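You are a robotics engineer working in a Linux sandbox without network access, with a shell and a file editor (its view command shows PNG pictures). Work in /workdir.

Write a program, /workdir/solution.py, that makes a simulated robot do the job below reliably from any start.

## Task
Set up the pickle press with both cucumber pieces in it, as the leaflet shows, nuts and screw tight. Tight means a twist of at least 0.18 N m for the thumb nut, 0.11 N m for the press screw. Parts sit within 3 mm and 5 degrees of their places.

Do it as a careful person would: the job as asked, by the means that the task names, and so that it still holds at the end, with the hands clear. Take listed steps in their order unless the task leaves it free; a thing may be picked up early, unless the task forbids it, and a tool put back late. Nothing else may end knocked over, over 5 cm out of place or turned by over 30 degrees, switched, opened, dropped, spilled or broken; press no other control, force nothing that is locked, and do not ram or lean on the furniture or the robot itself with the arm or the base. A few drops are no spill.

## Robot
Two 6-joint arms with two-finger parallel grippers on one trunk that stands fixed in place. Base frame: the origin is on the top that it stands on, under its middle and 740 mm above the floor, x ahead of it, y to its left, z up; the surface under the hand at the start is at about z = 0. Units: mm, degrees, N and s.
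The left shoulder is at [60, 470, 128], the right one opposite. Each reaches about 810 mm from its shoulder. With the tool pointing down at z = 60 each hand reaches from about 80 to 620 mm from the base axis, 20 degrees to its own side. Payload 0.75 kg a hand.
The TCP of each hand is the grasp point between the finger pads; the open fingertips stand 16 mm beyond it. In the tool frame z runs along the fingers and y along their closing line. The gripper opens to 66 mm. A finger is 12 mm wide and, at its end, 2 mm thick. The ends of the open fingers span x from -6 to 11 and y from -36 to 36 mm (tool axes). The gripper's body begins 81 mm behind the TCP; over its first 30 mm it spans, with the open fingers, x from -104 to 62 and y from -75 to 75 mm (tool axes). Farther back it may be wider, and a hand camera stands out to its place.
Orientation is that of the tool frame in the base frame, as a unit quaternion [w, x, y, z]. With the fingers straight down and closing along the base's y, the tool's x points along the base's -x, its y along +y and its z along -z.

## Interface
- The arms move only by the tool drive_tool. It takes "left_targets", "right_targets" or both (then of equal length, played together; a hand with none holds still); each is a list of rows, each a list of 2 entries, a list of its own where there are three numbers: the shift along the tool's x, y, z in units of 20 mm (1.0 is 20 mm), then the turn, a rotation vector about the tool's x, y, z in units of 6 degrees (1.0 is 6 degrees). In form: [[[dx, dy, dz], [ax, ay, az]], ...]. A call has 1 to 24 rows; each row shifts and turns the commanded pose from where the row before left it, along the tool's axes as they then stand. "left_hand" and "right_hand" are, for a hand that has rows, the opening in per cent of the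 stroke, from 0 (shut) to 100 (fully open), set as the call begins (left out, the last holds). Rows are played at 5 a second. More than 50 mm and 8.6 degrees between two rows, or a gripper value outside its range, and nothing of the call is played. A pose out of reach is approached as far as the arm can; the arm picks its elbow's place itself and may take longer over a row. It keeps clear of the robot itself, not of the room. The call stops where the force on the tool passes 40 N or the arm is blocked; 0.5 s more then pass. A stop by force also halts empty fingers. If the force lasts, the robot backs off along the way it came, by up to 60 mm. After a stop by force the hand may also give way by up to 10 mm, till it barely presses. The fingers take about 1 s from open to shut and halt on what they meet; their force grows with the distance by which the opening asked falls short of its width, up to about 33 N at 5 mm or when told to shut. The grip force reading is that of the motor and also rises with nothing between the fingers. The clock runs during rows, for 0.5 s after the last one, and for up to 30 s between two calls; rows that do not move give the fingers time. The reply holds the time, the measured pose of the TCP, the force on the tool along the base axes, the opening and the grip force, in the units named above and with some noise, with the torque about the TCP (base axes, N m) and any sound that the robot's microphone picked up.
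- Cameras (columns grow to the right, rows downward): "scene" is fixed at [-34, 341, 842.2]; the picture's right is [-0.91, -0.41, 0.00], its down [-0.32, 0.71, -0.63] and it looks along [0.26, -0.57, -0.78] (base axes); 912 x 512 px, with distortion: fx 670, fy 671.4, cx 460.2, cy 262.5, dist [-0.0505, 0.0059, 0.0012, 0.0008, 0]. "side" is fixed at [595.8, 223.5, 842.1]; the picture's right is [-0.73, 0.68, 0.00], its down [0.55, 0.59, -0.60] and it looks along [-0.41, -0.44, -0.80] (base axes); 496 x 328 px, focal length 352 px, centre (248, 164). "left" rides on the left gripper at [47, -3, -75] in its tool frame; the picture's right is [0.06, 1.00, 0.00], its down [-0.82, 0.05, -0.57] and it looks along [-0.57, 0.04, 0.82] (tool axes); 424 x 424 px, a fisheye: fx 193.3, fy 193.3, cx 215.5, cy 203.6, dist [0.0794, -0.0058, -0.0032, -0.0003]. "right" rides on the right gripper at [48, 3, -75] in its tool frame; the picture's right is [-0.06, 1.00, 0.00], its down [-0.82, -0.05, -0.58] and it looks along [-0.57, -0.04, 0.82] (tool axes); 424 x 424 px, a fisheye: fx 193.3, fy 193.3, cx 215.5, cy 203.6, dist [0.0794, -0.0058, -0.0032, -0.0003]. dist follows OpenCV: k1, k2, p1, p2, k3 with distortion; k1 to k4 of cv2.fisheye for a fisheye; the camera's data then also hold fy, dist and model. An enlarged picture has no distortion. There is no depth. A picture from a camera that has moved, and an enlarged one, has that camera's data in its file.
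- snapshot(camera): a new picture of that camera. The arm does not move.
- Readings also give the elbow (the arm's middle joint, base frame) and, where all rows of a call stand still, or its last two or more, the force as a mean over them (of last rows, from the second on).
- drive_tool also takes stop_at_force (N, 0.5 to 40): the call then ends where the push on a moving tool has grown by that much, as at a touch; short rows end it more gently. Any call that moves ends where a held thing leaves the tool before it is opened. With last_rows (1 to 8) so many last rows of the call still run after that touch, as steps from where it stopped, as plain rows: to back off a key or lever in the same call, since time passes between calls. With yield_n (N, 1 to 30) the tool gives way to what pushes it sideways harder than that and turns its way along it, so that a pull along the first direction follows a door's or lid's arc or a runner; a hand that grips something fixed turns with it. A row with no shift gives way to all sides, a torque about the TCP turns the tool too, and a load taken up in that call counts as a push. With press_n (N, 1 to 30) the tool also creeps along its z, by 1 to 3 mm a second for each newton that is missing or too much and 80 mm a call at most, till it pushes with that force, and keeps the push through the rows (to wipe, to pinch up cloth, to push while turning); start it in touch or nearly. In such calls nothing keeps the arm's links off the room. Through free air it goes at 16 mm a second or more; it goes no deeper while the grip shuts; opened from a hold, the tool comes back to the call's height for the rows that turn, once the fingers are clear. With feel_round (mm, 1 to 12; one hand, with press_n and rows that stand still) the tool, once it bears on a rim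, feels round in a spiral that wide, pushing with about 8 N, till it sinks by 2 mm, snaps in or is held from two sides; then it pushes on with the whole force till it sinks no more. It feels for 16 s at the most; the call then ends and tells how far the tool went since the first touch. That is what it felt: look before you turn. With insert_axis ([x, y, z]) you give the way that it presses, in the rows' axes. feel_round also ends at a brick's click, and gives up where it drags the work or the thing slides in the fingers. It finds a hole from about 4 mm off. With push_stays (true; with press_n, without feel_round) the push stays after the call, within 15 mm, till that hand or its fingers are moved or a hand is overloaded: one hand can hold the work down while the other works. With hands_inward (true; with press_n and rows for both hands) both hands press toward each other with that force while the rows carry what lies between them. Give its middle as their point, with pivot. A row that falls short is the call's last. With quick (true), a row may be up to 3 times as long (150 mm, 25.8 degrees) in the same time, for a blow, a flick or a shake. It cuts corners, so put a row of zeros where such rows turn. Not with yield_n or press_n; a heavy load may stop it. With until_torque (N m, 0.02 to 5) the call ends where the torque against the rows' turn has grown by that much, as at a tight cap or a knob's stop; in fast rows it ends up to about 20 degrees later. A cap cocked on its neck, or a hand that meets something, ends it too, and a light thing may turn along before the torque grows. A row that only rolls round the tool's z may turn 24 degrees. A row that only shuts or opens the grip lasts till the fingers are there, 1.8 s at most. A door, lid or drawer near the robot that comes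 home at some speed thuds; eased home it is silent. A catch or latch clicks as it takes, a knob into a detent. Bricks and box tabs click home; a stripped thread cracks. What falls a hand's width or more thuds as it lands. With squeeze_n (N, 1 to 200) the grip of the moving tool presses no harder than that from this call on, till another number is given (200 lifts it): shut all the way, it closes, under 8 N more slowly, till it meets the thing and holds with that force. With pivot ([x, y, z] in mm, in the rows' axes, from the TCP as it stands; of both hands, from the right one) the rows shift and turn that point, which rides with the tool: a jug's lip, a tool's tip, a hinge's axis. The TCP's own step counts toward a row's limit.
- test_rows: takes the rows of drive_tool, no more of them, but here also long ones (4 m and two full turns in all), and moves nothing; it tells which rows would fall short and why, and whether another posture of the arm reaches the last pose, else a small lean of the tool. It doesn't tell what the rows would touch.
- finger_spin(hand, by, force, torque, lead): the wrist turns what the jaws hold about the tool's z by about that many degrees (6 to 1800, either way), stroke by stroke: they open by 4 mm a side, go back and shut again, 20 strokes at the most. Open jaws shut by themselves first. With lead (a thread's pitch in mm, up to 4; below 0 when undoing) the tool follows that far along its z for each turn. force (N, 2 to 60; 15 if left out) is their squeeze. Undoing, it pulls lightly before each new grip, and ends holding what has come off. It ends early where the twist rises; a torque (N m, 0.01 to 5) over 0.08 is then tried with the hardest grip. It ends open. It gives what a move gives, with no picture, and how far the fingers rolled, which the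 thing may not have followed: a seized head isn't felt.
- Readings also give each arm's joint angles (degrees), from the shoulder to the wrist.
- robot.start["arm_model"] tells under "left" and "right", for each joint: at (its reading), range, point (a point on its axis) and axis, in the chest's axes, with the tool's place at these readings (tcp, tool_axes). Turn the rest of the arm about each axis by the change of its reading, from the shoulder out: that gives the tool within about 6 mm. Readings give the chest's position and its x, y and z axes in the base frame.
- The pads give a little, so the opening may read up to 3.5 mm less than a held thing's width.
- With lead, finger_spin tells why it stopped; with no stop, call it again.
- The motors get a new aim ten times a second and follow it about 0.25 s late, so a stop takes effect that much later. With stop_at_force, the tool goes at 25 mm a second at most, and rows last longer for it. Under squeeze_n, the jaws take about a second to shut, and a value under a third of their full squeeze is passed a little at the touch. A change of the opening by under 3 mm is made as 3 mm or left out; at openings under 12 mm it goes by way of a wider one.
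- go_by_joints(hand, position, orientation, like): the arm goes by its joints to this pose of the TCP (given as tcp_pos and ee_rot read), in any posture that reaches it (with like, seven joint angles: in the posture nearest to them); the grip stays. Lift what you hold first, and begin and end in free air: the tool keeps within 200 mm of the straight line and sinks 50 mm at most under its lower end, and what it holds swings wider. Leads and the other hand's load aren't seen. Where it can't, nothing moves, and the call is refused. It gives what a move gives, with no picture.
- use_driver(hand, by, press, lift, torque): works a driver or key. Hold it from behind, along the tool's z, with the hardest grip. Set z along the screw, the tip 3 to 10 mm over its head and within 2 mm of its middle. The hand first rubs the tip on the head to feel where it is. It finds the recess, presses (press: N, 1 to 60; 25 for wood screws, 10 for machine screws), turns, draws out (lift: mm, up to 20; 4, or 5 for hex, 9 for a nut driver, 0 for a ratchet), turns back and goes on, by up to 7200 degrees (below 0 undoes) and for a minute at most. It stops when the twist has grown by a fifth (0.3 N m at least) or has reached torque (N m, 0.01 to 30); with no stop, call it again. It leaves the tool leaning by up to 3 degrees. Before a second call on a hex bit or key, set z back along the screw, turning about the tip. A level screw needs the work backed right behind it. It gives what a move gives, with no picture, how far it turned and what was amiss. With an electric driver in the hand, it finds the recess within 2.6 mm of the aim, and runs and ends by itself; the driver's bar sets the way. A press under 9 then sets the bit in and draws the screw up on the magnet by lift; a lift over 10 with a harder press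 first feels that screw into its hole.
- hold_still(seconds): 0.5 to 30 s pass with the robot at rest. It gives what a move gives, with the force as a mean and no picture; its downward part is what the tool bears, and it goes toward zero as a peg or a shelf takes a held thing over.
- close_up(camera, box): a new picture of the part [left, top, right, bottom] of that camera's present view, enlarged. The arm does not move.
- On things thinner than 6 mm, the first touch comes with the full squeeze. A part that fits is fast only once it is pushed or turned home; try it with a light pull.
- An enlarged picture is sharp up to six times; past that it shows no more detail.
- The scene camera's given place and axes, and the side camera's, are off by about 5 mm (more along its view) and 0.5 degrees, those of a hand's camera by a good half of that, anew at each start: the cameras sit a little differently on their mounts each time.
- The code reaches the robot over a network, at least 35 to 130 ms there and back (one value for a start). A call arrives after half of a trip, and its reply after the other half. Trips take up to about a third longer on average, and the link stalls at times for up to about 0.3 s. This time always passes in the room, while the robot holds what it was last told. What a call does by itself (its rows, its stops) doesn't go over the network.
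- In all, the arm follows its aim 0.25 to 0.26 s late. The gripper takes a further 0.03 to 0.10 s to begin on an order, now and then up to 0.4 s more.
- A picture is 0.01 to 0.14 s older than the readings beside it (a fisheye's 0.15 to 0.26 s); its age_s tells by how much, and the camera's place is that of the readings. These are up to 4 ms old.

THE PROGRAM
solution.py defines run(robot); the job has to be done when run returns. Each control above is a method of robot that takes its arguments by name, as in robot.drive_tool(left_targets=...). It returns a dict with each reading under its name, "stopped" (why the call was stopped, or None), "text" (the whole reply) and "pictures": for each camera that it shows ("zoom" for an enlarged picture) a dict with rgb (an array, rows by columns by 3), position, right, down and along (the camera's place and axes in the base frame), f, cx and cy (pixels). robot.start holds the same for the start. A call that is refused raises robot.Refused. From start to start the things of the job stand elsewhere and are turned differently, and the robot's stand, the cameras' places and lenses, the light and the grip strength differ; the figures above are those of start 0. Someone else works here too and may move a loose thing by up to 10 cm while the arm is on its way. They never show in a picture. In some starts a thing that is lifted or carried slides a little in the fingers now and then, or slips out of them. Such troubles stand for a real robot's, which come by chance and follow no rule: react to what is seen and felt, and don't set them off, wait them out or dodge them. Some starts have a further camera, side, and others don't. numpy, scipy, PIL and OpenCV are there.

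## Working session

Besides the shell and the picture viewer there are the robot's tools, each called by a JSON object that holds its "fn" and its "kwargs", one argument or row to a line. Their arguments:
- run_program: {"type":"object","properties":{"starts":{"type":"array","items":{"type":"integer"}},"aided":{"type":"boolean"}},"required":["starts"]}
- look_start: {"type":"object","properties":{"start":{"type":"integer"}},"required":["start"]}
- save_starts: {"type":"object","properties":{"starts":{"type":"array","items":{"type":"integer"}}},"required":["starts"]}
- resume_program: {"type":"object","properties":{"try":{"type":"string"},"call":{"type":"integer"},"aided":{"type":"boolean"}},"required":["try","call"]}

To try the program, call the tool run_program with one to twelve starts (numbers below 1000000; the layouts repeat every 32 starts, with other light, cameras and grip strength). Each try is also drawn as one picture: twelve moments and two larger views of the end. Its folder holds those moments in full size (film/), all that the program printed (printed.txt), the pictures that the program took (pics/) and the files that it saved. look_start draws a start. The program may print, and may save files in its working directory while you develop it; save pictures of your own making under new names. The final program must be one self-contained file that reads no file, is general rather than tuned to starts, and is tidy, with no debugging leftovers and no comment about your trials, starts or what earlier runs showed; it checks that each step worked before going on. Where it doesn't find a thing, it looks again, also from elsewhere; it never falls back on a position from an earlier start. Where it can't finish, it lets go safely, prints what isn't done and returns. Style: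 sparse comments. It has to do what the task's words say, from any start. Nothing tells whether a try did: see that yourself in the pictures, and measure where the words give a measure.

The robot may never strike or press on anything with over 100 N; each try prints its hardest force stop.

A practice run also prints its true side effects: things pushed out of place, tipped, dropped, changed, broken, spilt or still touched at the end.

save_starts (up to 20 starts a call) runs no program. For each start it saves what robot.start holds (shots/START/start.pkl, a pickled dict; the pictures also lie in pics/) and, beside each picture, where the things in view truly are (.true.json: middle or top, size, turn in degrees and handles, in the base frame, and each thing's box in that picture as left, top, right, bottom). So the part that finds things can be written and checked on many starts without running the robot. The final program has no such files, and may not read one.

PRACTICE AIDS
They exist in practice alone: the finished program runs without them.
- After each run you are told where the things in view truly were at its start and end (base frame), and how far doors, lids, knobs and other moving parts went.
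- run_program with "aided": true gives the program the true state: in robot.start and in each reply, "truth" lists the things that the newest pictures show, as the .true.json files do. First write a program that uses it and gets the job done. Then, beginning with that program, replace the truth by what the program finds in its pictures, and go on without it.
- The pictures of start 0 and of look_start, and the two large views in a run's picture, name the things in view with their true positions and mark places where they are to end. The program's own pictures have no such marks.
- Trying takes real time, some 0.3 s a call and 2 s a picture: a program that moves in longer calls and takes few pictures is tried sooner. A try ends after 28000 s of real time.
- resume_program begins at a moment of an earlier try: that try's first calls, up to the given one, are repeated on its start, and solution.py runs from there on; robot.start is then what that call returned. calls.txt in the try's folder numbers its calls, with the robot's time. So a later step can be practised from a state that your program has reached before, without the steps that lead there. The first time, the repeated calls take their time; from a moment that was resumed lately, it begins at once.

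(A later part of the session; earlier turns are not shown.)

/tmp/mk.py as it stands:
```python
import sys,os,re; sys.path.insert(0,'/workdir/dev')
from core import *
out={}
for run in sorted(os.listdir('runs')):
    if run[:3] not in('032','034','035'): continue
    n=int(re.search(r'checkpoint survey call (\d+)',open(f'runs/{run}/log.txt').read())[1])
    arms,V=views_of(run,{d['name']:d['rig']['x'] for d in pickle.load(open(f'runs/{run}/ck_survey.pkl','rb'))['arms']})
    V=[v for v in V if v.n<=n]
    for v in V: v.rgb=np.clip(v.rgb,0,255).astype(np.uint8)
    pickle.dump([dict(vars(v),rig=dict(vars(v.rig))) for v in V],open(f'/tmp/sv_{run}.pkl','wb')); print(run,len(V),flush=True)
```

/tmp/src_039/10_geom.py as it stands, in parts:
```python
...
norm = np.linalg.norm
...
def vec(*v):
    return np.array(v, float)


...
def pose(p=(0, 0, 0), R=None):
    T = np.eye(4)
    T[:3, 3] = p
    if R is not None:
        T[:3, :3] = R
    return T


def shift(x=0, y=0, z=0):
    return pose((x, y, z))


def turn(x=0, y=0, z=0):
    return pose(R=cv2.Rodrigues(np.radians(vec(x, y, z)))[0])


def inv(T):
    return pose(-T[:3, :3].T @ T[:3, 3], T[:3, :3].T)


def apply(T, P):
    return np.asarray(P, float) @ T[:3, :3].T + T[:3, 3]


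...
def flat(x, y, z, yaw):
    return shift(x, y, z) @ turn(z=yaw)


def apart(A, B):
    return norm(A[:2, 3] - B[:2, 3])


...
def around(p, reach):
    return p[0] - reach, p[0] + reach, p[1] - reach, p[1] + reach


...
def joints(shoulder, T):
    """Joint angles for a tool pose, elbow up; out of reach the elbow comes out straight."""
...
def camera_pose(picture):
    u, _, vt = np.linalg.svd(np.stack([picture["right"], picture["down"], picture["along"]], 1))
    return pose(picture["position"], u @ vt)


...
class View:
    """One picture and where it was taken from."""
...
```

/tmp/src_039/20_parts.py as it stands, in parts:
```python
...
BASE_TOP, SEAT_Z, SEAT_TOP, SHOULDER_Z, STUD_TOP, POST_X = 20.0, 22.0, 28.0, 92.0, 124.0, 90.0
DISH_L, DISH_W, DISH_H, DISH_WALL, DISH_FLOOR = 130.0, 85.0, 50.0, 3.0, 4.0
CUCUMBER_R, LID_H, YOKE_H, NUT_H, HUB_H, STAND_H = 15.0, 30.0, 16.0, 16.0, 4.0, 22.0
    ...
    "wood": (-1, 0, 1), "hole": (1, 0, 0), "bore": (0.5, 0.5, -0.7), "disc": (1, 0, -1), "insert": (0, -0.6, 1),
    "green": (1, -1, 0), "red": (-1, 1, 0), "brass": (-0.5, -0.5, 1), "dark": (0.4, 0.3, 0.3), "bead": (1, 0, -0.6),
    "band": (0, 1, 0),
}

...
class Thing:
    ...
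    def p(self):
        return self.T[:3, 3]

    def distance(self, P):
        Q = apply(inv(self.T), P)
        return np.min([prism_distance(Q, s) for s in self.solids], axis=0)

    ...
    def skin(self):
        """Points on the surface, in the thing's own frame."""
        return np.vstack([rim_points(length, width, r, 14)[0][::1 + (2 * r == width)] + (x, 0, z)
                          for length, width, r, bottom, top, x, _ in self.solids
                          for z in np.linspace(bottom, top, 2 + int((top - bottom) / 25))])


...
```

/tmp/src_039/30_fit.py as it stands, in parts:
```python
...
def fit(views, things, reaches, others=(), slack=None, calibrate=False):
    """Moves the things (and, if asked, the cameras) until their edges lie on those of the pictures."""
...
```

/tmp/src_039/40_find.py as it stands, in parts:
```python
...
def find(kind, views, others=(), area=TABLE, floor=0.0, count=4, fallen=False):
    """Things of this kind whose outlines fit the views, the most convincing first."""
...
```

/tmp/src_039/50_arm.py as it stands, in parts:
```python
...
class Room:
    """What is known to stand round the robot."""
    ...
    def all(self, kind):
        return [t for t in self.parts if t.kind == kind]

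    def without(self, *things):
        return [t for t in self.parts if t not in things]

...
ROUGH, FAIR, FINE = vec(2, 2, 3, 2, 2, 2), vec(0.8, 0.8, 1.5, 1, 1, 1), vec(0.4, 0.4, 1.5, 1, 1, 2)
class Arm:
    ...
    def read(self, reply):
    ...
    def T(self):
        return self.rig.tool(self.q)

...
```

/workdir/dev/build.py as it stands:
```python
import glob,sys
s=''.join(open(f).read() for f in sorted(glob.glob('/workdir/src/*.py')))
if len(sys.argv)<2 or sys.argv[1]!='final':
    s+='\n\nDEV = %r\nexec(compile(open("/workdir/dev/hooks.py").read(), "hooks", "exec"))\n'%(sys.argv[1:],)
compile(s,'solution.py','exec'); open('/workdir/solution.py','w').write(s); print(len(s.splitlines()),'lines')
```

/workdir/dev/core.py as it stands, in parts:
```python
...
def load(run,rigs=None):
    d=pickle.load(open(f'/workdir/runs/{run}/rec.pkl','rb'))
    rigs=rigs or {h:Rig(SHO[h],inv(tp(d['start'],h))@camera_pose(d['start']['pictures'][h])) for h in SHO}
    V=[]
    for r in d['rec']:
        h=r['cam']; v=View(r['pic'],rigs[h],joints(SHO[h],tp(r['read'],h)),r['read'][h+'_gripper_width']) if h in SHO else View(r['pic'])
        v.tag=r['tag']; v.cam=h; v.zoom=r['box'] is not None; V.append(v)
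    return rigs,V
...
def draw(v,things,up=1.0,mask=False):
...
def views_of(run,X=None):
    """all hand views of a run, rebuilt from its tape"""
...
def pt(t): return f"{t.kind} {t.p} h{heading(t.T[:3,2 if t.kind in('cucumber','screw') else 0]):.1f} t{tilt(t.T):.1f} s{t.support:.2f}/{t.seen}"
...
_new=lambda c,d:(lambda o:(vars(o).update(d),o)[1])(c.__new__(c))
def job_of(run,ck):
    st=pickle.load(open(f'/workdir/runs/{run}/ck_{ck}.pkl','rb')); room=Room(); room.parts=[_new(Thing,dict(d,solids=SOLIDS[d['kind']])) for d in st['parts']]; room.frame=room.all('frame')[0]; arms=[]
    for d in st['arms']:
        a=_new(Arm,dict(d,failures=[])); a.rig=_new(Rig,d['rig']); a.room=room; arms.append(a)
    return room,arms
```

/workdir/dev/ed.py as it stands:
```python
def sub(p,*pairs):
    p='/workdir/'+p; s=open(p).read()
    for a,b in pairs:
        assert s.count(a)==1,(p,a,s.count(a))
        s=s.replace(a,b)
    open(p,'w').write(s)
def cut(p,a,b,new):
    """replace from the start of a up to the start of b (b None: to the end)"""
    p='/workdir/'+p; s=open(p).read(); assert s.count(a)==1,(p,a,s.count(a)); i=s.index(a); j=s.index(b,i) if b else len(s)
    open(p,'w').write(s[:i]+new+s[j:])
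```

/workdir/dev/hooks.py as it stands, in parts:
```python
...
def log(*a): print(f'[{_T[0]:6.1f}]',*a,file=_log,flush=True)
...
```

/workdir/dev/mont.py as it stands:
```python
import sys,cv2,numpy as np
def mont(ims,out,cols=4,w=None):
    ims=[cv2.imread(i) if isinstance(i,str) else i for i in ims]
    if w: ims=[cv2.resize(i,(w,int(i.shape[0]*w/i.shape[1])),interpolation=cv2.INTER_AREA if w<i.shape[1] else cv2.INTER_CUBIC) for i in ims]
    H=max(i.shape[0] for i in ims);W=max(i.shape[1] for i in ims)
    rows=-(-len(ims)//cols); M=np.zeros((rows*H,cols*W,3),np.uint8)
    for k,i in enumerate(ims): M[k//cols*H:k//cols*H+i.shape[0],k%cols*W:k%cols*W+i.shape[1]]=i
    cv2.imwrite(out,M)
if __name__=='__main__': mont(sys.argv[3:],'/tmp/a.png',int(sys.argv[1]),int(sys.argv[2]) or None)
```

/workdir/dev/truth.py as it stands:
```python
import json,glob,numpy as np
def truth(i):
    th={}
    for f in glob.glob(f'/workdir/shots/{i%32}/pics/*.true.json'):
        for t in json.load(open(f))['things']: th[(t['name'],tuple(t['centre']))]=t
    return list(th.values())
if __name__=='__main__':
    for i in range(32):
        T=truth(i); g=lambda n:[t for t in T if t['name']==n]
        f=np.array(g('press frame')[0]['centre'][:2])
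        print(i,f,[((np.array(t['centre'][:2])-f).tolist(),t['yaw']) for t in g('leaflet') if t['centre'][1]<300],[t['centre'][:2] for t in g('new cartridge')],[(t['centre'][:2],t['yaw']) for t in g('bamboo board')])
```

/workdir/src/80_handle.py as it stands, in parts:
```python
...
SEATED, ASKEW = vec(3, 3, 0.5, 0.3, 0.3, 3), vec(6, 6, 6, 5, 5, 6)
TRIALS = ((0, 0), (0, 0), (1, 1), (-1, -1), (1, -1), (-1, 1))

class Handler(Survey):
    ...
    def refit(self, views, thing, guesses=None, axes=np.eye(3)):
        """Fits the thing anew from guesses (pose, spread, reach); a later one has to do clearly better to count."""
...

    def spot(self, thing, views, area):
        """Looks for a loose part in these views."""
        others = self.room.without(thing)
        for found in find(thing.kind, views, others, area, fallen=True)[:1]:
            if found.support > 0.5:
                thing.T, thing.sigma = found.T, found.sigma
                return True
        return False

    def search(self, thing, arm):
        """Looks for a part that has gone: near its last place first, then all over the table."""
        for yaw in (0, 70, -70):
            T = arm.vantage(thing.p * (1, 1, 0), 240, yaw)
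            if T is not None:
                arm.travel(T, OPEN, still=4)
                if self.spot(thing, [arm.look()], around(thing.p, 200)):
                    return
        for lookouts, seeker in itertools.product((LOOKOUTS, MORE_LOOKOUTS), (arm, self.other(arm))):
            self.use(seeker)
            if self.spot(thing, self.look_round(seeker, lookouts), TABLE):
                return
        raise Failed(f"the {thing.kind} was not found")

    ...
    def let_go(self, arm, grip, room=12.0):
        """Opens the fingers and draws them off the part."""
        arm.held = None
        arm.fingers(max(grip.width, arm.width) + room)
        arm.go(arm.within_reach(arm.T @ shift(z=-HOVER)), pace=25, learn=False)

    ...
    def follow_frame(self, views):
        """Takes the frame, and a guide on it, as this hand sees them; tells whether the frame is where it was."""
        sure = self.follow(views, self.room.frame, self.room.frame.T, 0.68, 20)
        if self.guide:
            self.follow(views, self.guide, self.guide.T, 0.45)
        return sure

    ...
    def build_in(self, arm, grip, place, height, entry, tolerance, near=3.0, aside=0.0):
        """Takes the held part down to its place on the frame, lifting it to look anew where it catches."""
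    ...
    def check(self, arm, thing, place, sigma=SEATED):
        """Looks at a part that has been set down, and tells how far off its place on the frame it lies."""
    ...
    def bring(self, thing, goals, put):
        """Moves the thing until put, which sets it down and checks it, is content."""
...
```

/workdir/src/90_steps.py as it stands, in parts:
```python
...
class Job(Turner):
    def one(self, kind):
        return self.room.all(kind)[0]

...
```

```bash
cd /workdir && cat runs/042_start108/pics/128_zoom.json; grep -E "refit.*cucumber|check" runs/043_start10[28]/log.txt | cut -c1-190; cat >> dev/core.py <<'E'
def view_from(path,arm,width=66.0,gain=None):
    """a view from a run's pics folder, with the arm (rig) of another run of the same start"""
    import json; p=dict(json.load(open(path+'.json')),rgb=cv2.imread(path+'.png')[...,::-1])
    return View(p,arm.rig,joints(arm.shoulder,camera_pose(p)@inv(arm.rig.mount)),width,gain)
E
```

```text
{"position": [364.5, -154.8, 201.9], "right": [-0.8876, 0.0064, -0.4607], "down": [-0.2118, 0.8823, 0.4203], "along": [0.4092, 0.4706, -0.7817], "f": 474.3, "cx": 161.7, "cy": 422.9, "age_s": 0.195}runs/043_start102/log.txt:[  99.5] == checkpoint survey call 48
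runs/043_start102/log.txt:[ 133.0]   check #72 [ 0.33 -0.45 -0.13 -0.08  0.07 -0.34]
runs/043_start102/log.txt:[ 134.0] == checkpoint seat_dish call 73
runs/043_start102/log.txt:[ 147.2]   refit #77 True cucumber [117.92  42.31  14.02] h58.2 t92.3 s0.96/196 TRUE [119.0, 44.0, 15.0] -121.0 0
runs/043_start102/log.txt:[ 158.3]   refit #84 True cucumber [ 361.05 -121.97  103.8 ] h91.1 t87.9 s0.64/103 TRUE [362.0, -121.0, 103.0] -89.0 24
runs/043_start102/log.txt:[ 168.4]   refit #92 True cucumber [ 359.66 -120.79   41.16] h89.4 t91.1 s0.72/145 TRUE [361.0, -120.0, 41.0] -90.0 23
runs/043_start102/log.txt:[ 168.4]   check #92 [-1.06  2.05 -0.72 -0.76  0.01 -0.38]
runs/043_start102/log.txt:[ 180.7]   refit #96 True cucumber [199.64 191.05  19.28] h96.0 t91.4 s1.00/202 TRUE [201.0, 192.0, 19.0] 96.0 5
runs/043_start102/log.txt:[ 208.2]   refit #111 True cucumber [130.42  96.27  14.49] h89.7 t91.9 s0.98/199 TRUE [132.0, 98.0, 15.0] 90.0 0
runs/043_start102/log.txt:[ 222.6]   refit #121 True cucumber [ 328.76 -122.54  101.47] h88.6 t88.1 s0.88/141 TRUE [330.0, -121.0, 102.0] 89.0 25
runs/043_start102/log.txt:[ 233.5]   refit #129 True cucumber [ 323.07 -120.85   40.55] h90.1 t90.6 s0.70/140 TRUE [324.0, -120.0, 41.0] 90.0 0
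runs/043_start102/log.txt:[ 233.5]   check #129 [-4.92 -0.12 -5.61 -0.35 -4.18  0.61]
runs/043_start102/log.txt:[ 234.5] == checkpoint load_cucumbers call 130
runs/043_start108/log.txt:[ 104.1] == checkpoint survey call 49
runs/043_start108/log.txt:[ 136.9]   check #73 [ 1.    0.31  0.18 -0.16  0.    0.64]
runs/043_start108/log.txt:[ 137.9] == checkpoint seat_dish call 74
runs/043_start108/log.txt:[ 150.6]   refit #78 True cucumber [151.68  40.7   17.3 ] h50.4 t92.0 s0.98/199 TRUE [149.0, 36.0, 15.0] 49.0 0
runs/043_start108/log.txt:[ 166.4]   refit #89 True cucumber [ 419.11 -111.89  104.89] h92.6 t87.9 s0.64/101 TRUE [413.0, -120.0, 105.0] 92.0 23
runs/043_start108/log.txt:[ 178.9]   refit #99 True cucumber [ 416.76 -114.44   39.57] h92.6 t90.0 s0.69/139 TRUE [411.0, -124.0, 41.0] 91.0 22
runs/043_start108/log.txt:[ 178.9]   check #99 [-2.08 -3.77 -5.55  0.29 -1.58  0.7 ]
runs/043_start108/log.txt:[ 191.0]   refit #103 True cucumber [332.77 113.81  23.13] h99.2 t87.2 s0.89/181 TRUE [333.0, 109.0, 21.0] -83.0 1
runs/043_start108/log.txt:[ 223.4]   refit #122 False cucumber [205.  75.  15.] h90.0 t90.0 s0.89/181 TRUE [136.0, 111.0, 15.0] -93.0 24
runs/043_start108/log.txt:[ 227.5]   refit #125 True cucumber [137.27 116.31  18.29] h88.5 t93.4 s0.93/190 TRUE [136.0, 111.0, 15.0] -93.0 22
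runs/043_start108/log.txt:[ 241.4]   refit #134 True cucumber [ 382.83 -112.18  109.86] h90.1 t88.8 s0.80/115 TRUE [377.0, -124.0, 110.0] -92.0 46
runs/043_start108/log.txt:[ 254.5]   refit #144 True cucumber [ 377.27 -107.8    36.45] h92.8 t90.4 s0.74/140 TRUE [373.0, -121.0, 41.0] -89.0 30
runs/043_start108/log.txt:[ 254.5]   check #144 [-8.12  3.73 -9.61 -0.43 -3.97  0.76]
runs/043_start108/log.txt:[ 255.7] == checkpoint load_cucumbers call 145
```

```bash
cd /workdir && cat > /tmp/cu1.py <<'E'
import sys,re; sys.path.insert(0,'/workdir/dev')
from core import *
ims=[]
for s,hand,a,b,true in((102,'left','116_left','117_zoom',(351,-110)),(108,'right','127_right','128_zoom',(420,-120))):
    room,arms=job_of(f'043_start{s}','seat_dish'); arm=[x for x in arms if x.name==hand][0]
    w=view_from(f'runs/042_start{s}/pics/{a}',arm); z=view_from(f'runs/042_start{s}/pics/{b}',arm,gain=w.gain)
    job=Job.__new__(Job); job.room=room; job.placed=room.all('dish'); job.guide=None
    print(job.follow_frame([w]),pt(room.frame))
    dish=room.all('dish')[0]; c=room.all('cucumber')[0]
    for side in(-1,1):
        goal=dish.T@shift(0,17*side,DISH_FLOOR+CUCUMBER_R+4)@turn(y=90)
        if goal[0,3]<dish.p[0]: continue
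        for sig,reach in((vec(8,8,3,4,4,8),8),(ASKEW,12)):
            t=Thing('cucumber',goal,sig); M=fit([w,z],[t],np.geomspace(reach,1.1,2+int(np.log2(reach))),room.without(c)); print(goal[:3,3],pt(t),true)
            for m in M: print('   ',[(int(g),int((m['group']==g).sum()),int(m['found'][m['group']==g].sum())) for g in set(m['group'])])
        ims+=[cv2.resize(draw(v,[t,dish]),(500,500)) for v in(w,z)]
mont(ims,'/tmp/a.png',4)
E
python3 /tmp/cu1.py
```

```text
True frame [ 344.22 -120.76    1.35] h90.2 t0.4 s0.94/95
[ 361.57 -120.88   46.2 ] cucumber [ 360.69 -118.     43.14] h77.3 t82.8 s0.16/32 (351, -110)
    [(0, 76, 7), (1, 12, 9), (2, 10, 4)]
    [(0, 76, 4), (1, 12, 8), (2, 10, 5)]
[ 361.57 -120.88   46.2 ] cucumber [ 353.15 -116.34   38.64] h87.8 t90.3 s0.59/112 (351, -110)
    [(0, 76, 46), (1, 12, 10), (2, 7, 6)]
    [(0, 76, 39), (1, 12, 10), (2, 7, 4)]
True frame [ 400.81 -110.09    1.22] h91.1 t0.1 s0.90/86
[ 418.79 -109.3    46.41] cucumber [ 422.71 -109.42   38.93] h97.5 t88.8 s0.30/61 (420, -120)
    [(0, 76, 26), (1, 12, 10), (2, 12, 5)]
    [(0, 76, 20), (1, 12, 8), (2, 12, 4)]
[ 418.79 -109.3    46.41] cucumber [ 425.09 -110.     38.67] h94.0 t89.1 s0.37/75 (420, -120)
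    [(0, 76, 24), (1, 13, 12), (2, 12, 9)]
    [(0, 76, 30), (1, 13, 4), (2, 12, 6)]
```

View /tmp/a.png

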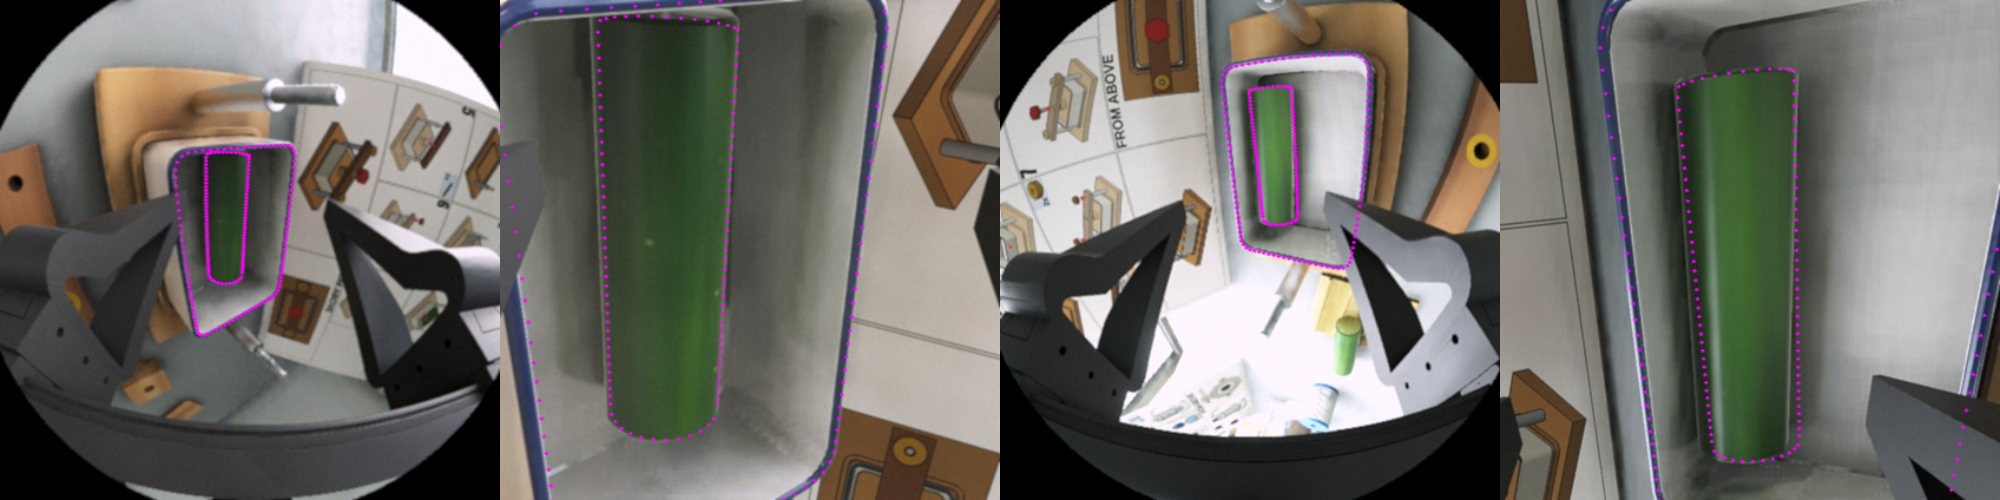

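```bash
cd /workdir && cat > /tmp/cu2.py <<'E'
import sys,re,os; sys.path.insert(0,'/workdir/dev')
from core import *
D=[]
def pack(v): return dict(vars(v),rgb=np.float16(v.rgb),rig=dict(vars(v.rig)),colours=None)
for run in sorted(os.listdir('runs')):
    if not re.match(r'0(34|35|39|43)_',run) or not os.path.exists(f'runs/{run}/ck_load_cucumbers.pkl'): continue
    L=open(f'runs/{run}/log.txt').read(); seg=L[L.index('== checkpoint seat_dish'):L.index('== checkpoint load_cuc')]
    chk=re.findall(r'refit #(\d+) True cucumber \[(.*?)\] h(\S+) t(\S+) s(\S+)/.*\n.*check #',seg)
    arms,V=views_of(run); room,_=job_of(run,'load_cucumbers')
    for k,(n,p,h,t,s) in enumerate(chk):
        vs=[v for v in V if v.n<=int(n)]; i=max(i for i,v in enumerate(vs) if v.zoom); vs=vs[i-1:i+1]
        T=flat(*map(float,p.split()),float(h))@turn(y=float(t))
        D.append((run,k,[pack(v) for v in vs],T,room.frame.T,room.all('dish')[0].T,float(s)))
for s,hand,a,b,T in((102,'left','116_left','117_zoom',flat(353,-116,40,88)),(108,'right','127_right','128_zoom',flat(425,-110,40,92))):
    room,arms=job_of(f'043_start{s}','seat_dish'); arm=[x for x in arms if x.name==hand][0]
    w=view_from(f'runs/042_start{s}/pics/{a}',arm); z=view_from(f'runs/042_start{s}/pics/{b}',arm,gain=w.gain)
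    job=Job.__new__(Job); job.room=room; job.placed=room.all('dish'); job.guide=None; job.follow_frame([w])
    D.append((f'042_{s}',0,[pack(w),pack(z)],T@turn(y=90),room.frame.T,room.all('dish')[0].T,0))
pickle.dump(D,open('/tmp/cu.pkl','wb')); print(len(D),sorted(d[-1] for d in D))
E
python3 /tmp/cu2.py
```

```text
64 [0, 0, 0.46, 0.47, 0.48, 0.52, 0.54, 0.55, 0.56, 0.58, 0.58, 0.6, 0.62, 0.62, 0.64, 0.65, 0.66, 0.66, 0.67, 0.69, 0.69, 0.69, 0.69, 0.7, 0.7, 0.71, 0.71, 0.72, 0.72, 0.72, 0.73, 0.73, 0.73, 0.74, 0.75, 0.76, 0.76, 0.76, 0.77, 0.77, 0.78, 0.78, 0.78, 0.8, 0.81, 0.81, 0.81, 0.81, 0.82, 0.83, 0.84, 0.86, 0.87, 0.88, 0.89, 0.9, 0.91, 0.92, 0.93, 0.93, 0.96, 0.97, 0.97, 0.99]
```

```bash
cd /workdir && cat > /tmp/cu3.py <<'E'
import sys,re,os; sys.path.insert(0,'/workdir/dev')
import core
from core import *
from core import _new
D=pickle.load(open('/tmp/cu.pkl','rb'))
old=core.strength
def mk(fn):
    def strength(profile,look,step,width):
        return fn(profile,step,width) if look=='green' else old(profile,look,step,width)
    return strength
def rise_of(profile,step,l=1.5):
    lag=int(round(l/step)); r=np.roll(profile,-lag,1)-np.roll(profile,lag,1)
    return r/np.clip(profile.mean((1,2),keepdims=True)/120,0.5,1)
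VAR={'old':lambda p,s,w:rise_of(p,s)@np.float32((1,-1,0)),
 'lum.3':lambda p,s,w:rise_of(p,s)@np.float32((1.0,-0.9,0.2)),
 'lum.5':lambda p,s,w:rise_of(p,s)@np.float32((0.9,-0.8,0.4)),
 'blue':lambda p,s,w:rise_of(p,s)@np.float32((0.6,-1,0.6)),
 'blue.5':lambda p,s,w:rise_of(p,s)@np.float32((0.7,-0.9,0.7)),
 'abs.4':lambda p,s,w:rise_of(p,s)@np.float32((1,-1,0))+0.4*np.abs(rise_of(p,s,1).mean(2)),
 'abs.7':lambda p,s,w:rise_of(p,s)@np.float32((0.7,-1,0.3))+0.7*np.abs(rise_of(p,s,1).mean(2)),
}
rng=np.random.default_rng(0)
for name in sys.argv[1:]:
    core.strength=mk(VAR[name]); S=[];E=[];F=[]; rng=np.random.default_rng(0)
    for run,k,vs,T,Tf,Td,s in D:
        V=[_new(View,dict(d,rgb=np.float32(d['rgb']),rig=_new(Rig,d['rig']))) for d in vs]; others=[Thing('frame',Tf),Thing('dish',Td)]
        g=pose(Td[:3,:3]@vec(rng.uniform(-4,4),rng.uniform(-7,7),4))@T
        job=Job.__new__(Job); job.room=Room(); job.room.parts=others; t=Thing('cucumber',g)
        ok=job.refit(V,t,[(g,vec(8,8,3,4,4,8),8),(g,ASKEW,12)]); S.append(t.support*ok); E.append(np.abs(apply(inv(Td),t.p)-apply(inv(Td),T[:3,3])))
        if k==0:
            y=apply(inv(Td),T[:3,3])[1]; g=Td@shift(0,-np.sign(y)*23,19)@turn(y=90); t=Thing('cucumber',g,vec(8,8,3,4,4,8)); fit(V,[t],(8,4,2,1.1),others)
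            if apart(t.T,T)>15: F.append(t.support)
    S=np.array(S); E=np.array(E)
    print(name,'support pct',np.percentile(S,[0,5,10,25,50]).round(2),'last two',S[-2:].round(2),'err90',np.percentile(E,90,axis=0),'max',E.max(0),'false',np.sort(F)[-4:].round(2),flush=True)
E
python3 /tmp/cu3.py old lum.3 lum.5 blue & python3 /tmp/cu3.py blue.5 abs.4 abs.7; wait
```

```text
blue.5 support pct [0.58 0.7  0.75 0.8  0.89] last two [0.86 0.58] err90 [1.19 0.71 2.04] max [2.98 1.71 6.1 ] false [0.52 0.52 0.52 0.54]
old support pct [0.45 0.54 0.58 0.65 0.73] last two [0.58 0.51] err90 [0.88 0.49 0.98] max [ 2.39 10.8   3.81] false [0.23 0.24 0.31 0.38]
abs.4 support pct [0.81 0.86 0.9  0.94 0.97] last two [1.   0.95] err90 [1.61 1.75 3.57] max [ 7.95 10.53  5.33] false [0.52 0.53 0.53 0.54]
lum.3 support pct [0.68 0.76 0.77 0.82 0.91] last two [0.88 0.77] err90 [1.07 0.79 1.47] max [2.95 1.6  5.03] false [0.48 0.49 0.5  0.51]
abs.7 support pct [0.82 0.84 0.88 0.93 0.96] last two [0.99 0.92] err90 [2.83 1.88 5.02] max [8.32 5.25 5.72] false [0.55 0.57 0.57 0.59]
lum.5 support pct [0.67 0.72 0.74 0.8  0.88] last two [0.82 0.74] err90 [1.22 0.81 1.8 ] max [2.96 1.69 4.93] false [0.52 0.52 0.53 0.55]
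blue support pct [0.69 0.77 0.81 0.86 0.93] last two [0.92 0.82] err90 [0.96 0.57 1.14] max [3.03 1.74 2.86] false [0.42 0.43 0.46 0.46]
```

```bash
cd /workdir && sed -i "s/^ 'blue.5':/ 'b55':lambda p,s,w:rise_of(p,s)@np.float32((0.55,-1,0.55)),\n 'b50':lambda p,s,w:rise_of(p,s)@np.float32((0.5,-1,0.5)),\n 'b47':lambda p,s,w:rise_of(p,s)@np.float32((0.45,-1,0.7)),\n 'b48':lambda p,s,w:rise_of(p,s)@np.float32((0.4,-1.2,0.9)),\n 'blue.5':/" /tmp/cu3.py; python3 /tmp/cu3.py b55 b50 & python3 /tmp/cu3.py b47 b48; wait
```

```text
b47 support pct [0.7  0.76 0.81 0.87 0.93] last two [0.91 0.72] err90 [1.09 0.61 1.26] max [3.07 1.86 2.69] false [0.27 0.28 0.34 0.42]
b55 support pct [0.63 0.78 0.81 0.87 0.92] last two [0.84 0.63] err90 [1.05 0.5  1.21] max [2.57 1.98 2.56] false [0.17 0.17 0.17 0.17]
b48 support pct [0.62 0.78 0.84 0.9  0.93] last two [0.87 0.62] err90 [1.02 0.52 1.25] max [2.8  2.15 2.43] false [0.15 0.15 0.17 0.24]
b50 support pct [0.   0.46 0.56 0.64 0.76] last two [0.6 0. ] err90 [1.73 0.5  1.56] max [3.98 6.73 4.  ] false [0.   0.   0.03 0.08]
```

```bash
cd /workdir && for r in $(ls runs | grep -E '^03[2-9]_'); do awk -v r=$r '/picked/{p=substr($0,2,6)+0} /PLAN/{k=$0; sub(/.*PLAN /,"",k); k=substr(k,1,32)} /STOPPED|!! (inspect|build_in|carry)|thud|fell/{t=substr($0,2,6)+0; print r, k, "dt", t-p, substr($0,9,110)} /spot #/{if($0~/True/) print "      ",substr($0,9,150)}' runs/$r/log.txt; done | grep -v torque | cut -c1-190 | grep -A1 -E "left|thud|fell|inspect" | grep -v '^--' | head -70
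```

```text
032_start66 nut [ 104.44 -110.41   -0.25] le dt 88  STOPPED drive_tool stopped in row 4 (left hand): the held thing left the tool; the commanded pose is now the 
032_start66 nut [ 104.44 -110.41   -0.25] le dt 137.4  STOPPED drive_tool stopped in row 6 (left hand): the held thing left the tool; the commanded pose is now the 
034_start68 nut [255. -75.   0.] left final= dt 29  STOPPED drive_tool stopped in row 7 (left hand): the held thing left the tool; the commanded pose is now the 
034_start69 yoke [ 244.78 -107.74   -0.36] r dt 3.7  STOPPED drive_tool stopped in row 6 (right hand): the held thing left the tool; the commanded pose is now the
          spot #182 True yoke [241.66 -94.56   0.03] h78.1 t0.0 s1.00/350 TRUE [240.0, -94.0, 8.0] -102.0 0
034_start69 yoke [ 244.78 -107.74   -0.36] r dt 8.9  !! inspect Retry  1388
          spot #102 True cucumber [119.25  77.59  14.79] h73.8 t93.1 s0.78/713 TRUE [125.0, 126.0, 15.0] -86.0 169
034_start70 nut [ 158.06 -120.02   -0.08] ri dt 39.3  STOPPED drive_tool stopped in row 12 (right hand): the held thing left the tool; the commanded pose is now th
034_start70 nut [ 158.06 -120.02   -0.08] ri dt 80.5  STOPPED drive_tool stopped in row 5 (right hand): the held thing left the tool; the commanded pose is now the
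034_start70 nut [ 158.06 -120.02   -0.08] ri dt 121.7  STOPPED drive_tool stopped in row 3 (right hand): the held thing left the tool; the commanded pose is now the
034_start70 nut [ 158.06 -120.02   -0.08] ri dt 162.4  STOPPED drive_tool stopped in row 4 (right hand): the held thing left the tool; the commanded pose is now the
034_start70 nut [ 158.06 -120.02   -0.08] ri dt 204.4  STOPPED drive_tool stopped in row 4 (right hand): the held thing left the tool; the commanded pose is now the
034_start70 nut [ 158.06 -120.02   -0.08] ri dt 377.1  STOPPED drive_tool stopped in row 6 (right hand): the held thing left the tool; the commanded pose is now the
034_start70 nut [ 147.21 -213.25   -0.  ] ri dt 24.4  STOPPED drive_tool stopped in row 3 (right hand): the held thing left the tool; the commanded pose is now the
034_start70 nut [ 147.21 -213.25   -0.  ] ri dt 79.8  STOPPED drive_tool stopped in row 10 (right hand): the held thing left the tool; the commanded pose is now th
034_start70 nut [ 147.21 -213.25   -0.  ] ri dt 118.8  STOPPED drive_tool stopped in row 6 (right hand): the held thing left the tool; the commanded pose is now the
034_start70 nut [ 147.21 -213.25   -0.  ] ri dt 194.9  STOPPED drive_tool stopped in row 5 (right hand): the held thing left the tool; the commanded pose is now the
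          spot #779 True screw [  92.47 -325.74   21.04] h-64.2 t90.2 s0.34/89 TRUE [82.0, -301.0, 21.0] 115.0 90
034_start70 screw [ 125.1  -281.71   21.24]  dt 33.3    > drive_tool 822 | heard: thud
          spot #828 True screw [ 429.9  -114.61    9.  ] h-29.1 t180.0 s0.74/64 TRUE [432.0, -110.0, 30.0] -166.0 180
034_start74 nut [ 225.6  -185.74   -0.2 ] ri dt 195.2  STOPPED drive_tool stopped in row 4 (right hand): the held thing left the tool; the commanded pose is now the
034_start74 nut [ 225.6  -185.74   -0.2 ] ri dt 206.1  STOPPED drive_tool stopped in row 7 (right hand): the held thing left the tool; the commanded pose is now the
034_start74 nut [401.43  46.08 110.04] left  dt 26.8  STOPPED drive_tool stopped in row 5 (left hand): the held thing left the tool; the commanded pose is now the 
034_start74 nut [401.43  46.08 110.04] left  dt 104.4  STOPPED drive_tool stopped in row 6 (left hand): the held thing left the tool; the commanded pose is now the 
035_start79 nut [167.61 -63.69  -0.23] left  dt 3.5  STOPPED drive_tool stopped in row 6 (left hand): the held thing left the tool; the commanded pose is now the 
          spot #197 True nut [249.22 -50.73  -0.  ] h-0.0 t0.0 s1.00/80 TRUE [252.0, -56.0, 8.0] -69.0 180
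035_start79 nut [167.61 -63.69  -0.23] left  dt 8.9  !! inspect Retry  1383
035_start81 nut [163.12 -99.67  -0.06] right dt 3.4  STOPPED drive_tool stopped in row 5 (right hand): the held thing left the tool; the commanded pose is now the
          spot #191 True nut [ 238.05 -227.49    0.  ] h0.0 t0.0 s0.99/79 TRUE [238.0, -228.0, 8.0] -72.0 180
035_start81 nut [163.12 -99.67  -0.06] right dt 8.7  !! inspect Retry  1383
          spot #201 True nut [ 237.52 -231.11   -0.  ] h-9.8 t0.0 s0.90/72 TRUE [236.0, -229.0, 8.0] -76.0 180
035_start81 nut [ 238.05 -227.49    0.  ] ri dt 6.1  !! inspect Retry  1383
035_start83 lid [ 379.18 -283.15    0.26] ri dt 3.5  STOPPED drive_tool stopped in row 5 (right hand): the held thing left the tool; the commanded pose is now the
          spot #132 True lid [ 378.08 -285.39    0.13] h102.6 t0.0 s0.98/204 TRUE [385.0, -282.0, 15.0] 103.0 0
035_start83 lid [ 379.18 -283.15    0.26] ri dt 9.1  !! inspect Retry  1383
036_start79 nut [167.61 -63.69  -0.23] left  dt 3.5  STOPPED drive_tool stopped in row 6 (left hand): the held thing left the tool; the commanded pose is now the 
          spot #198 True nut [  51.33 -103.56   -0.  ] h3.0 t0.0 s0.99/79 TRUE [50.0, -105.0, 8.0] -70.0 180
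036_start79 nut [167.61 -63.69  -0.23] left  dt 8.9  !! inspect Retry  1481
          spot #254 True nut [160.71  16.13   0.01] h0.8 t0.0 s0.76/53 TRUE [163.0, 15.0, 8.0] 148.0 0
039_start88 screw [ 127.69 -115.65   21.58]  dt 3.2  STOPPED drive_tool stopped in row 5 (right hand): the held thing left the tool; the commanded pose is now the
          spot #369 True screw [  88.37 -113.38    9.  ] h-152.1 t180.0 s0.88/107 TRUE [85.0, -111.0, 30.0] -172.0 180
039_start88 screw [ 127.69 -115.65   21.58]  dt 11  !! inspect Retry  1486
039_start88 screw [  88.37 -113.38    9.  ]  dt 16.7  STOPPED drive_tool stopped in row 3 (right hand): the force on the tool passed its limit at 44 N (the reading
039_start92 lid [  39.54 -234.18    0.11] ri dt 5.2  STOPPED drive_tool stopped in row 5 (right hand): the held thing left the tool; the commanded pose is now the
          spot #161 True lid [  37.76 -200.5     0.17] h0.5 t0.0 s1.00/217 TRUE [37.0, -200.0, 15.0] 1.0 0
039_start92 lid [  39.54 -234.18    0.11] ri dt 10.5  !! inspect Retry  1486
039_start92 lid [  37.76 -200.5     0.17] ri dt 4.4  STOPPED drive_tool stopped in row 5 (right hand): the held thing left the tool; the commanded pose is now the
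          spot #174 True lid [  36.96 -192.46    0.16] h9.3 t0.0 s1.00/213 TRUE [36.0, -192.0, 15.0] 9.0 0
039_start92 lid [  37.76 -200.5     0.17] ri dt 9.9  !! inspect Retry  1486
```

```bash
cd /workdir && PYTHONPATH=dev python3 - <<'E'
from ed import *
sub('src/20_parts.py',('''    "green": (1, -1, 0), "red": (-1, 1, 0), "brass": (-0.5, -0.5, 1), "dark": (0.4, 0.3, 0.3), "bead": (1, 0, -0.6),
    "band": (0, 1, 0),
''','''    "green": (0.5, -1, 0.62), "red": (-1, 1, 0), "brass": (-0.5, -0.5, 1), "dark": (0.4, 0.3, 0.3),
    "bead": (1, 0, -0.6), "band": (0, 1, 0),
'''))
cut('src/80_handle.py','    def spot(self','    def search(','''    def spot(self, thing, views, area):
        """Looks for a loose part in these views; a small one may also lie on top of something else."""
        others = self.room.without(thing)
        bases = [t for t in others if t.kind in LEDGES and thing.kind in ("cucumber", "nut", "screw")]
        for base in [None] + bases:
            floor = base.p[2] + LEDGES[base.kind] if base else 0
            for found in find(thing.kind, views, others, around(base.p, 125) if base else area, floor, fallen=True):
                middle = apply(found.T, found.skin()).mean(0)
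                borne = not base or base.distance(vec(*middle[:2], floor)) < 2
                if found.support > 0.5 and borne and all(t.distance(middle) > 3 for t in others):
                    thing.T, thing.sigma = found.T, found.sigma
                    return True
        return False

''')
sub('src/80_handle.py',('''TRIALS = (''','''LEDGES = {"board": 9, "dish": DISH_FLOOR, "lid": 8, "frame": BASE_TOP}
TRIALS = ('''))
E
cat > /tmp/cu4.py <<'E'
import sys,re,os; sys.path.insert(0,'/workdir/dev')
from core import *
for s,hand,pics,true in((102,'left',('116_left','119_left','122_left','125_left'),(351,-110)),(108,'right',('127_right','130_right','133_right','136_right'),(420,-120))):
    for a in pics:
        room,arms=job_of(f'043_start{s}','seat_dish'); arm=[x for x in arms if x.name==hand][0]
        w=view_from(f'runs/042_start{s}/pics/{a}',arm)
        job=Job.__new__(Job); job.room=room; job.placed=room.all('dish'); job.guide=None
        c=room.all('cucumber')[0 if s==108 else 1]; t0=time.time()
        c=min(room.all('cucumber'),key=lambda c:norm(c.p[:2]-((201,192) if s==102 else (149,36))))
        print(s,a,job.spot(c,[w],around(room.frame.p,200)),pt(c),true,round(time.time()-t0,1))
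        for kind in('nut','screw'):
            c=room.all(kind)[0]; T=c.T; t0=time.time(); print('   ',kind,job.spot(c,[w],around(vec(300,250),60)),norm(c.p-T[:3,3]).round(1),round(time.time()-t0,1))
E
python3 /tmp/cu4.py
```

```text
102 116_left True cucumber [ 352.91 -115.01   38.91] h87.1 t91.3 s0.82/646 (351, -110) 0.2
    nut False 0.0 0.0
    screw False 0.0 0.3
102 119_left True cucumber [ 351.41 -115.54   36.2 ] h88.5 t89.3 s0.82/646 (351, -110) 0.2
    nut False 0.0 0.3
    screw False 0.0 0.3
102 122_left True cucumber [ 350.02 -113.2    36.56] h88.5 t89.2 s0.82/646 (351, -110) 0.2
    nut False 0.0 0.0
    screw False 0.0 0.3
102 125_left True cucumber [ 352.39 -118.18   34.2 ] h87.9 t88.0 s0.82/646 (351, -110) 0.2
    nut False 0.0 0.0
    screw False 0.0 0.3
108 127_right True cucumber [ 430.15 -131.23   33.41] h90.8 t88.4 s0.87/763 (420, -120) 0.2
    nut False 0.0 0.3
    screw False 0.0 0.6
108 130_right True cucumber [ 427.12 -111.08   37.3 ] h91.3 t88.6 s0.87/763 (420, -120) 0.2
    nut False 0.0 0.1
    screw False 0.0 0.5
108 133_right True cucumber [ 426.38 -109.1    37.59] h90.7 t89.2 s0.87/763 (420, -120) 0.2
    nut False 0.0 0.1
    screw False 0.0 0.3
108 136_right True cucumber [ 424.66 -111.36   38.48] h90.9 t90.1 s0.87/763 (420, -120) 0.2
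    nut False 0.0 0.3
    screw False 0.0 0.6
```

```bash
cd /workdir && cat > dev/x.py <<'E'
self=job; dish = self.one("dish")
for cucumber in self.room.all("cucumber"):
    def goals():
        first = [apply(inv(dish.T), t.p)[1] for t in self.placed if t.kind == "cucumber"]
        if not first:
            return [dish.T @ shift(0, 0, DISH_FLOOR + CUCUMBER_R + 0.5) @ turn(x=r) @ turn(z=flip) @ turn(y=90) for r in (0,10,-10) for flip in (0, 180)]
        sides = [-np.copysign(1, first[0])] if first else [-1, 1]
        return [dish.T @ shift(0, 17 * s, DISH_FLOOR + CUCUMBER_R + 4) @ turn(x=s * roll) @ turn(z=flip) @ turn(y=90)
                for s in sides for roll in (10, 24, 38) for flip in (0, 180)]

    def put(arm, grip, place):
        self.build_in(arm, grip, place, 62, 46, FAIR * 1.6, 14)
        self.let_go(arm, grip, 5)
        self.check(arm, cucumber, place, vec(8, 8, 3, 4, 4, 8))
        x, y, z = apply(inv(dish.T), cucumber.p)
        log('CUCUMBER',x,y,z)
        return abs(x) < 20 and abs(y) < 30 and z < DISH_FLOOR + CUCUMBER_R + 5

    self.bring(cucumber, goals, put)
E
python3 dev/build.py x 043_start102 seat_dish
```

```text
1898 lines
```

{"fn": "resume_program", "kwargs": {
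  "try": "043_start102",
  "call": 73,
  "aided": true
}}

```text
start 102: the program ran to its end; ended at 369 s after 137 calls; force stops 0; side effects: none; picture: runs/044_start102/film.png
truly, at the start (base frame, mm): enamel dish middle [426.0, 114.0, 25.0], turned -89.0 degrees; cucumber piece middle [201.0, 192.0, 19.0], turned 96.0 degrees; cucumber piece middle [119.0, 44.0, 15.0], turned -121.0 degrees; drop lid middle [244.0, -466.0, 15.0], turned -161.0 degrees; yoke bar middle [224.0, -151.0, 8.0], turned -90.0 degrees; thumb nut middle [161.0, -117.0, 8.0], turned 104.0 degrees; thumb nut middle [149.0, -205.0, 8.0], turned 44.0 degrees; press screw middle [82.0, -301.0, 21.0], turned 115.0 degrees; bamboo board middle [256.0, 103.0, 5.0], turned -96.0 degrees; press frame middle [345.0, -120.0, 62.0], turned -90.0 degrees; screw stand middle [250.0, -298.0, 11.0], turned -90.0 degrees; leaflet middle [547.0, -192.0, 133.0], turned -95.0 degrees; new cartridge middle [285.0, 300.0, 38.0], turned 90.0 degrees; lock knob middle [305.0, 470.0, 159.0], turned -90.0 degrees
truly, at the end (base frame, mm): enamel dish middle [346.0, -121.0, 47.0], turned -90.0 degrees; cucumber piece middle [368.0, -128.0, 41.0], turned 89.0 degrees; cucumber piece middle [70.0, 21.0, 15.0], turned -104.0 degrees; drop lid middle [244.0, -466.0, 15.0], turned -161.0 degrees; yoke bar middle [224.0, -151.0, 8.0], turned -90.0 degrees; thumb nut middle [161.0, -117.0, 8.0], turned 104.0 degrees; thumb nut middle [149.0, -205.0, 8.0], turned 44.0 degrees; press screw middle [82.0, -301.0, 21.0], turned 115.0 degrees; lock knob middle [305.0, 470.0, 159.0], turned -90.0 degrees; filter housing middle [305.0, 470.0, 87.0], turned 90.0 degrees; stained cartridge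 middle [305.0, 470.0, 70.0], turned 90.0 degrees; new cartridge middle [285.0, 300.0, 38.0], turned 90.0 degrees; screw stand middle [250.0, -298.0, 11.0], turned -90.0 degrees; leaflet middle [564.0, 500.0, 133.0], turned -90.0 degrees; leaflet middle [547.0, -192.0, 133.0], turned -95.0 degrees; steel tray middle [285.0, 660.0, 14.0], turned -90.0 degrees
```

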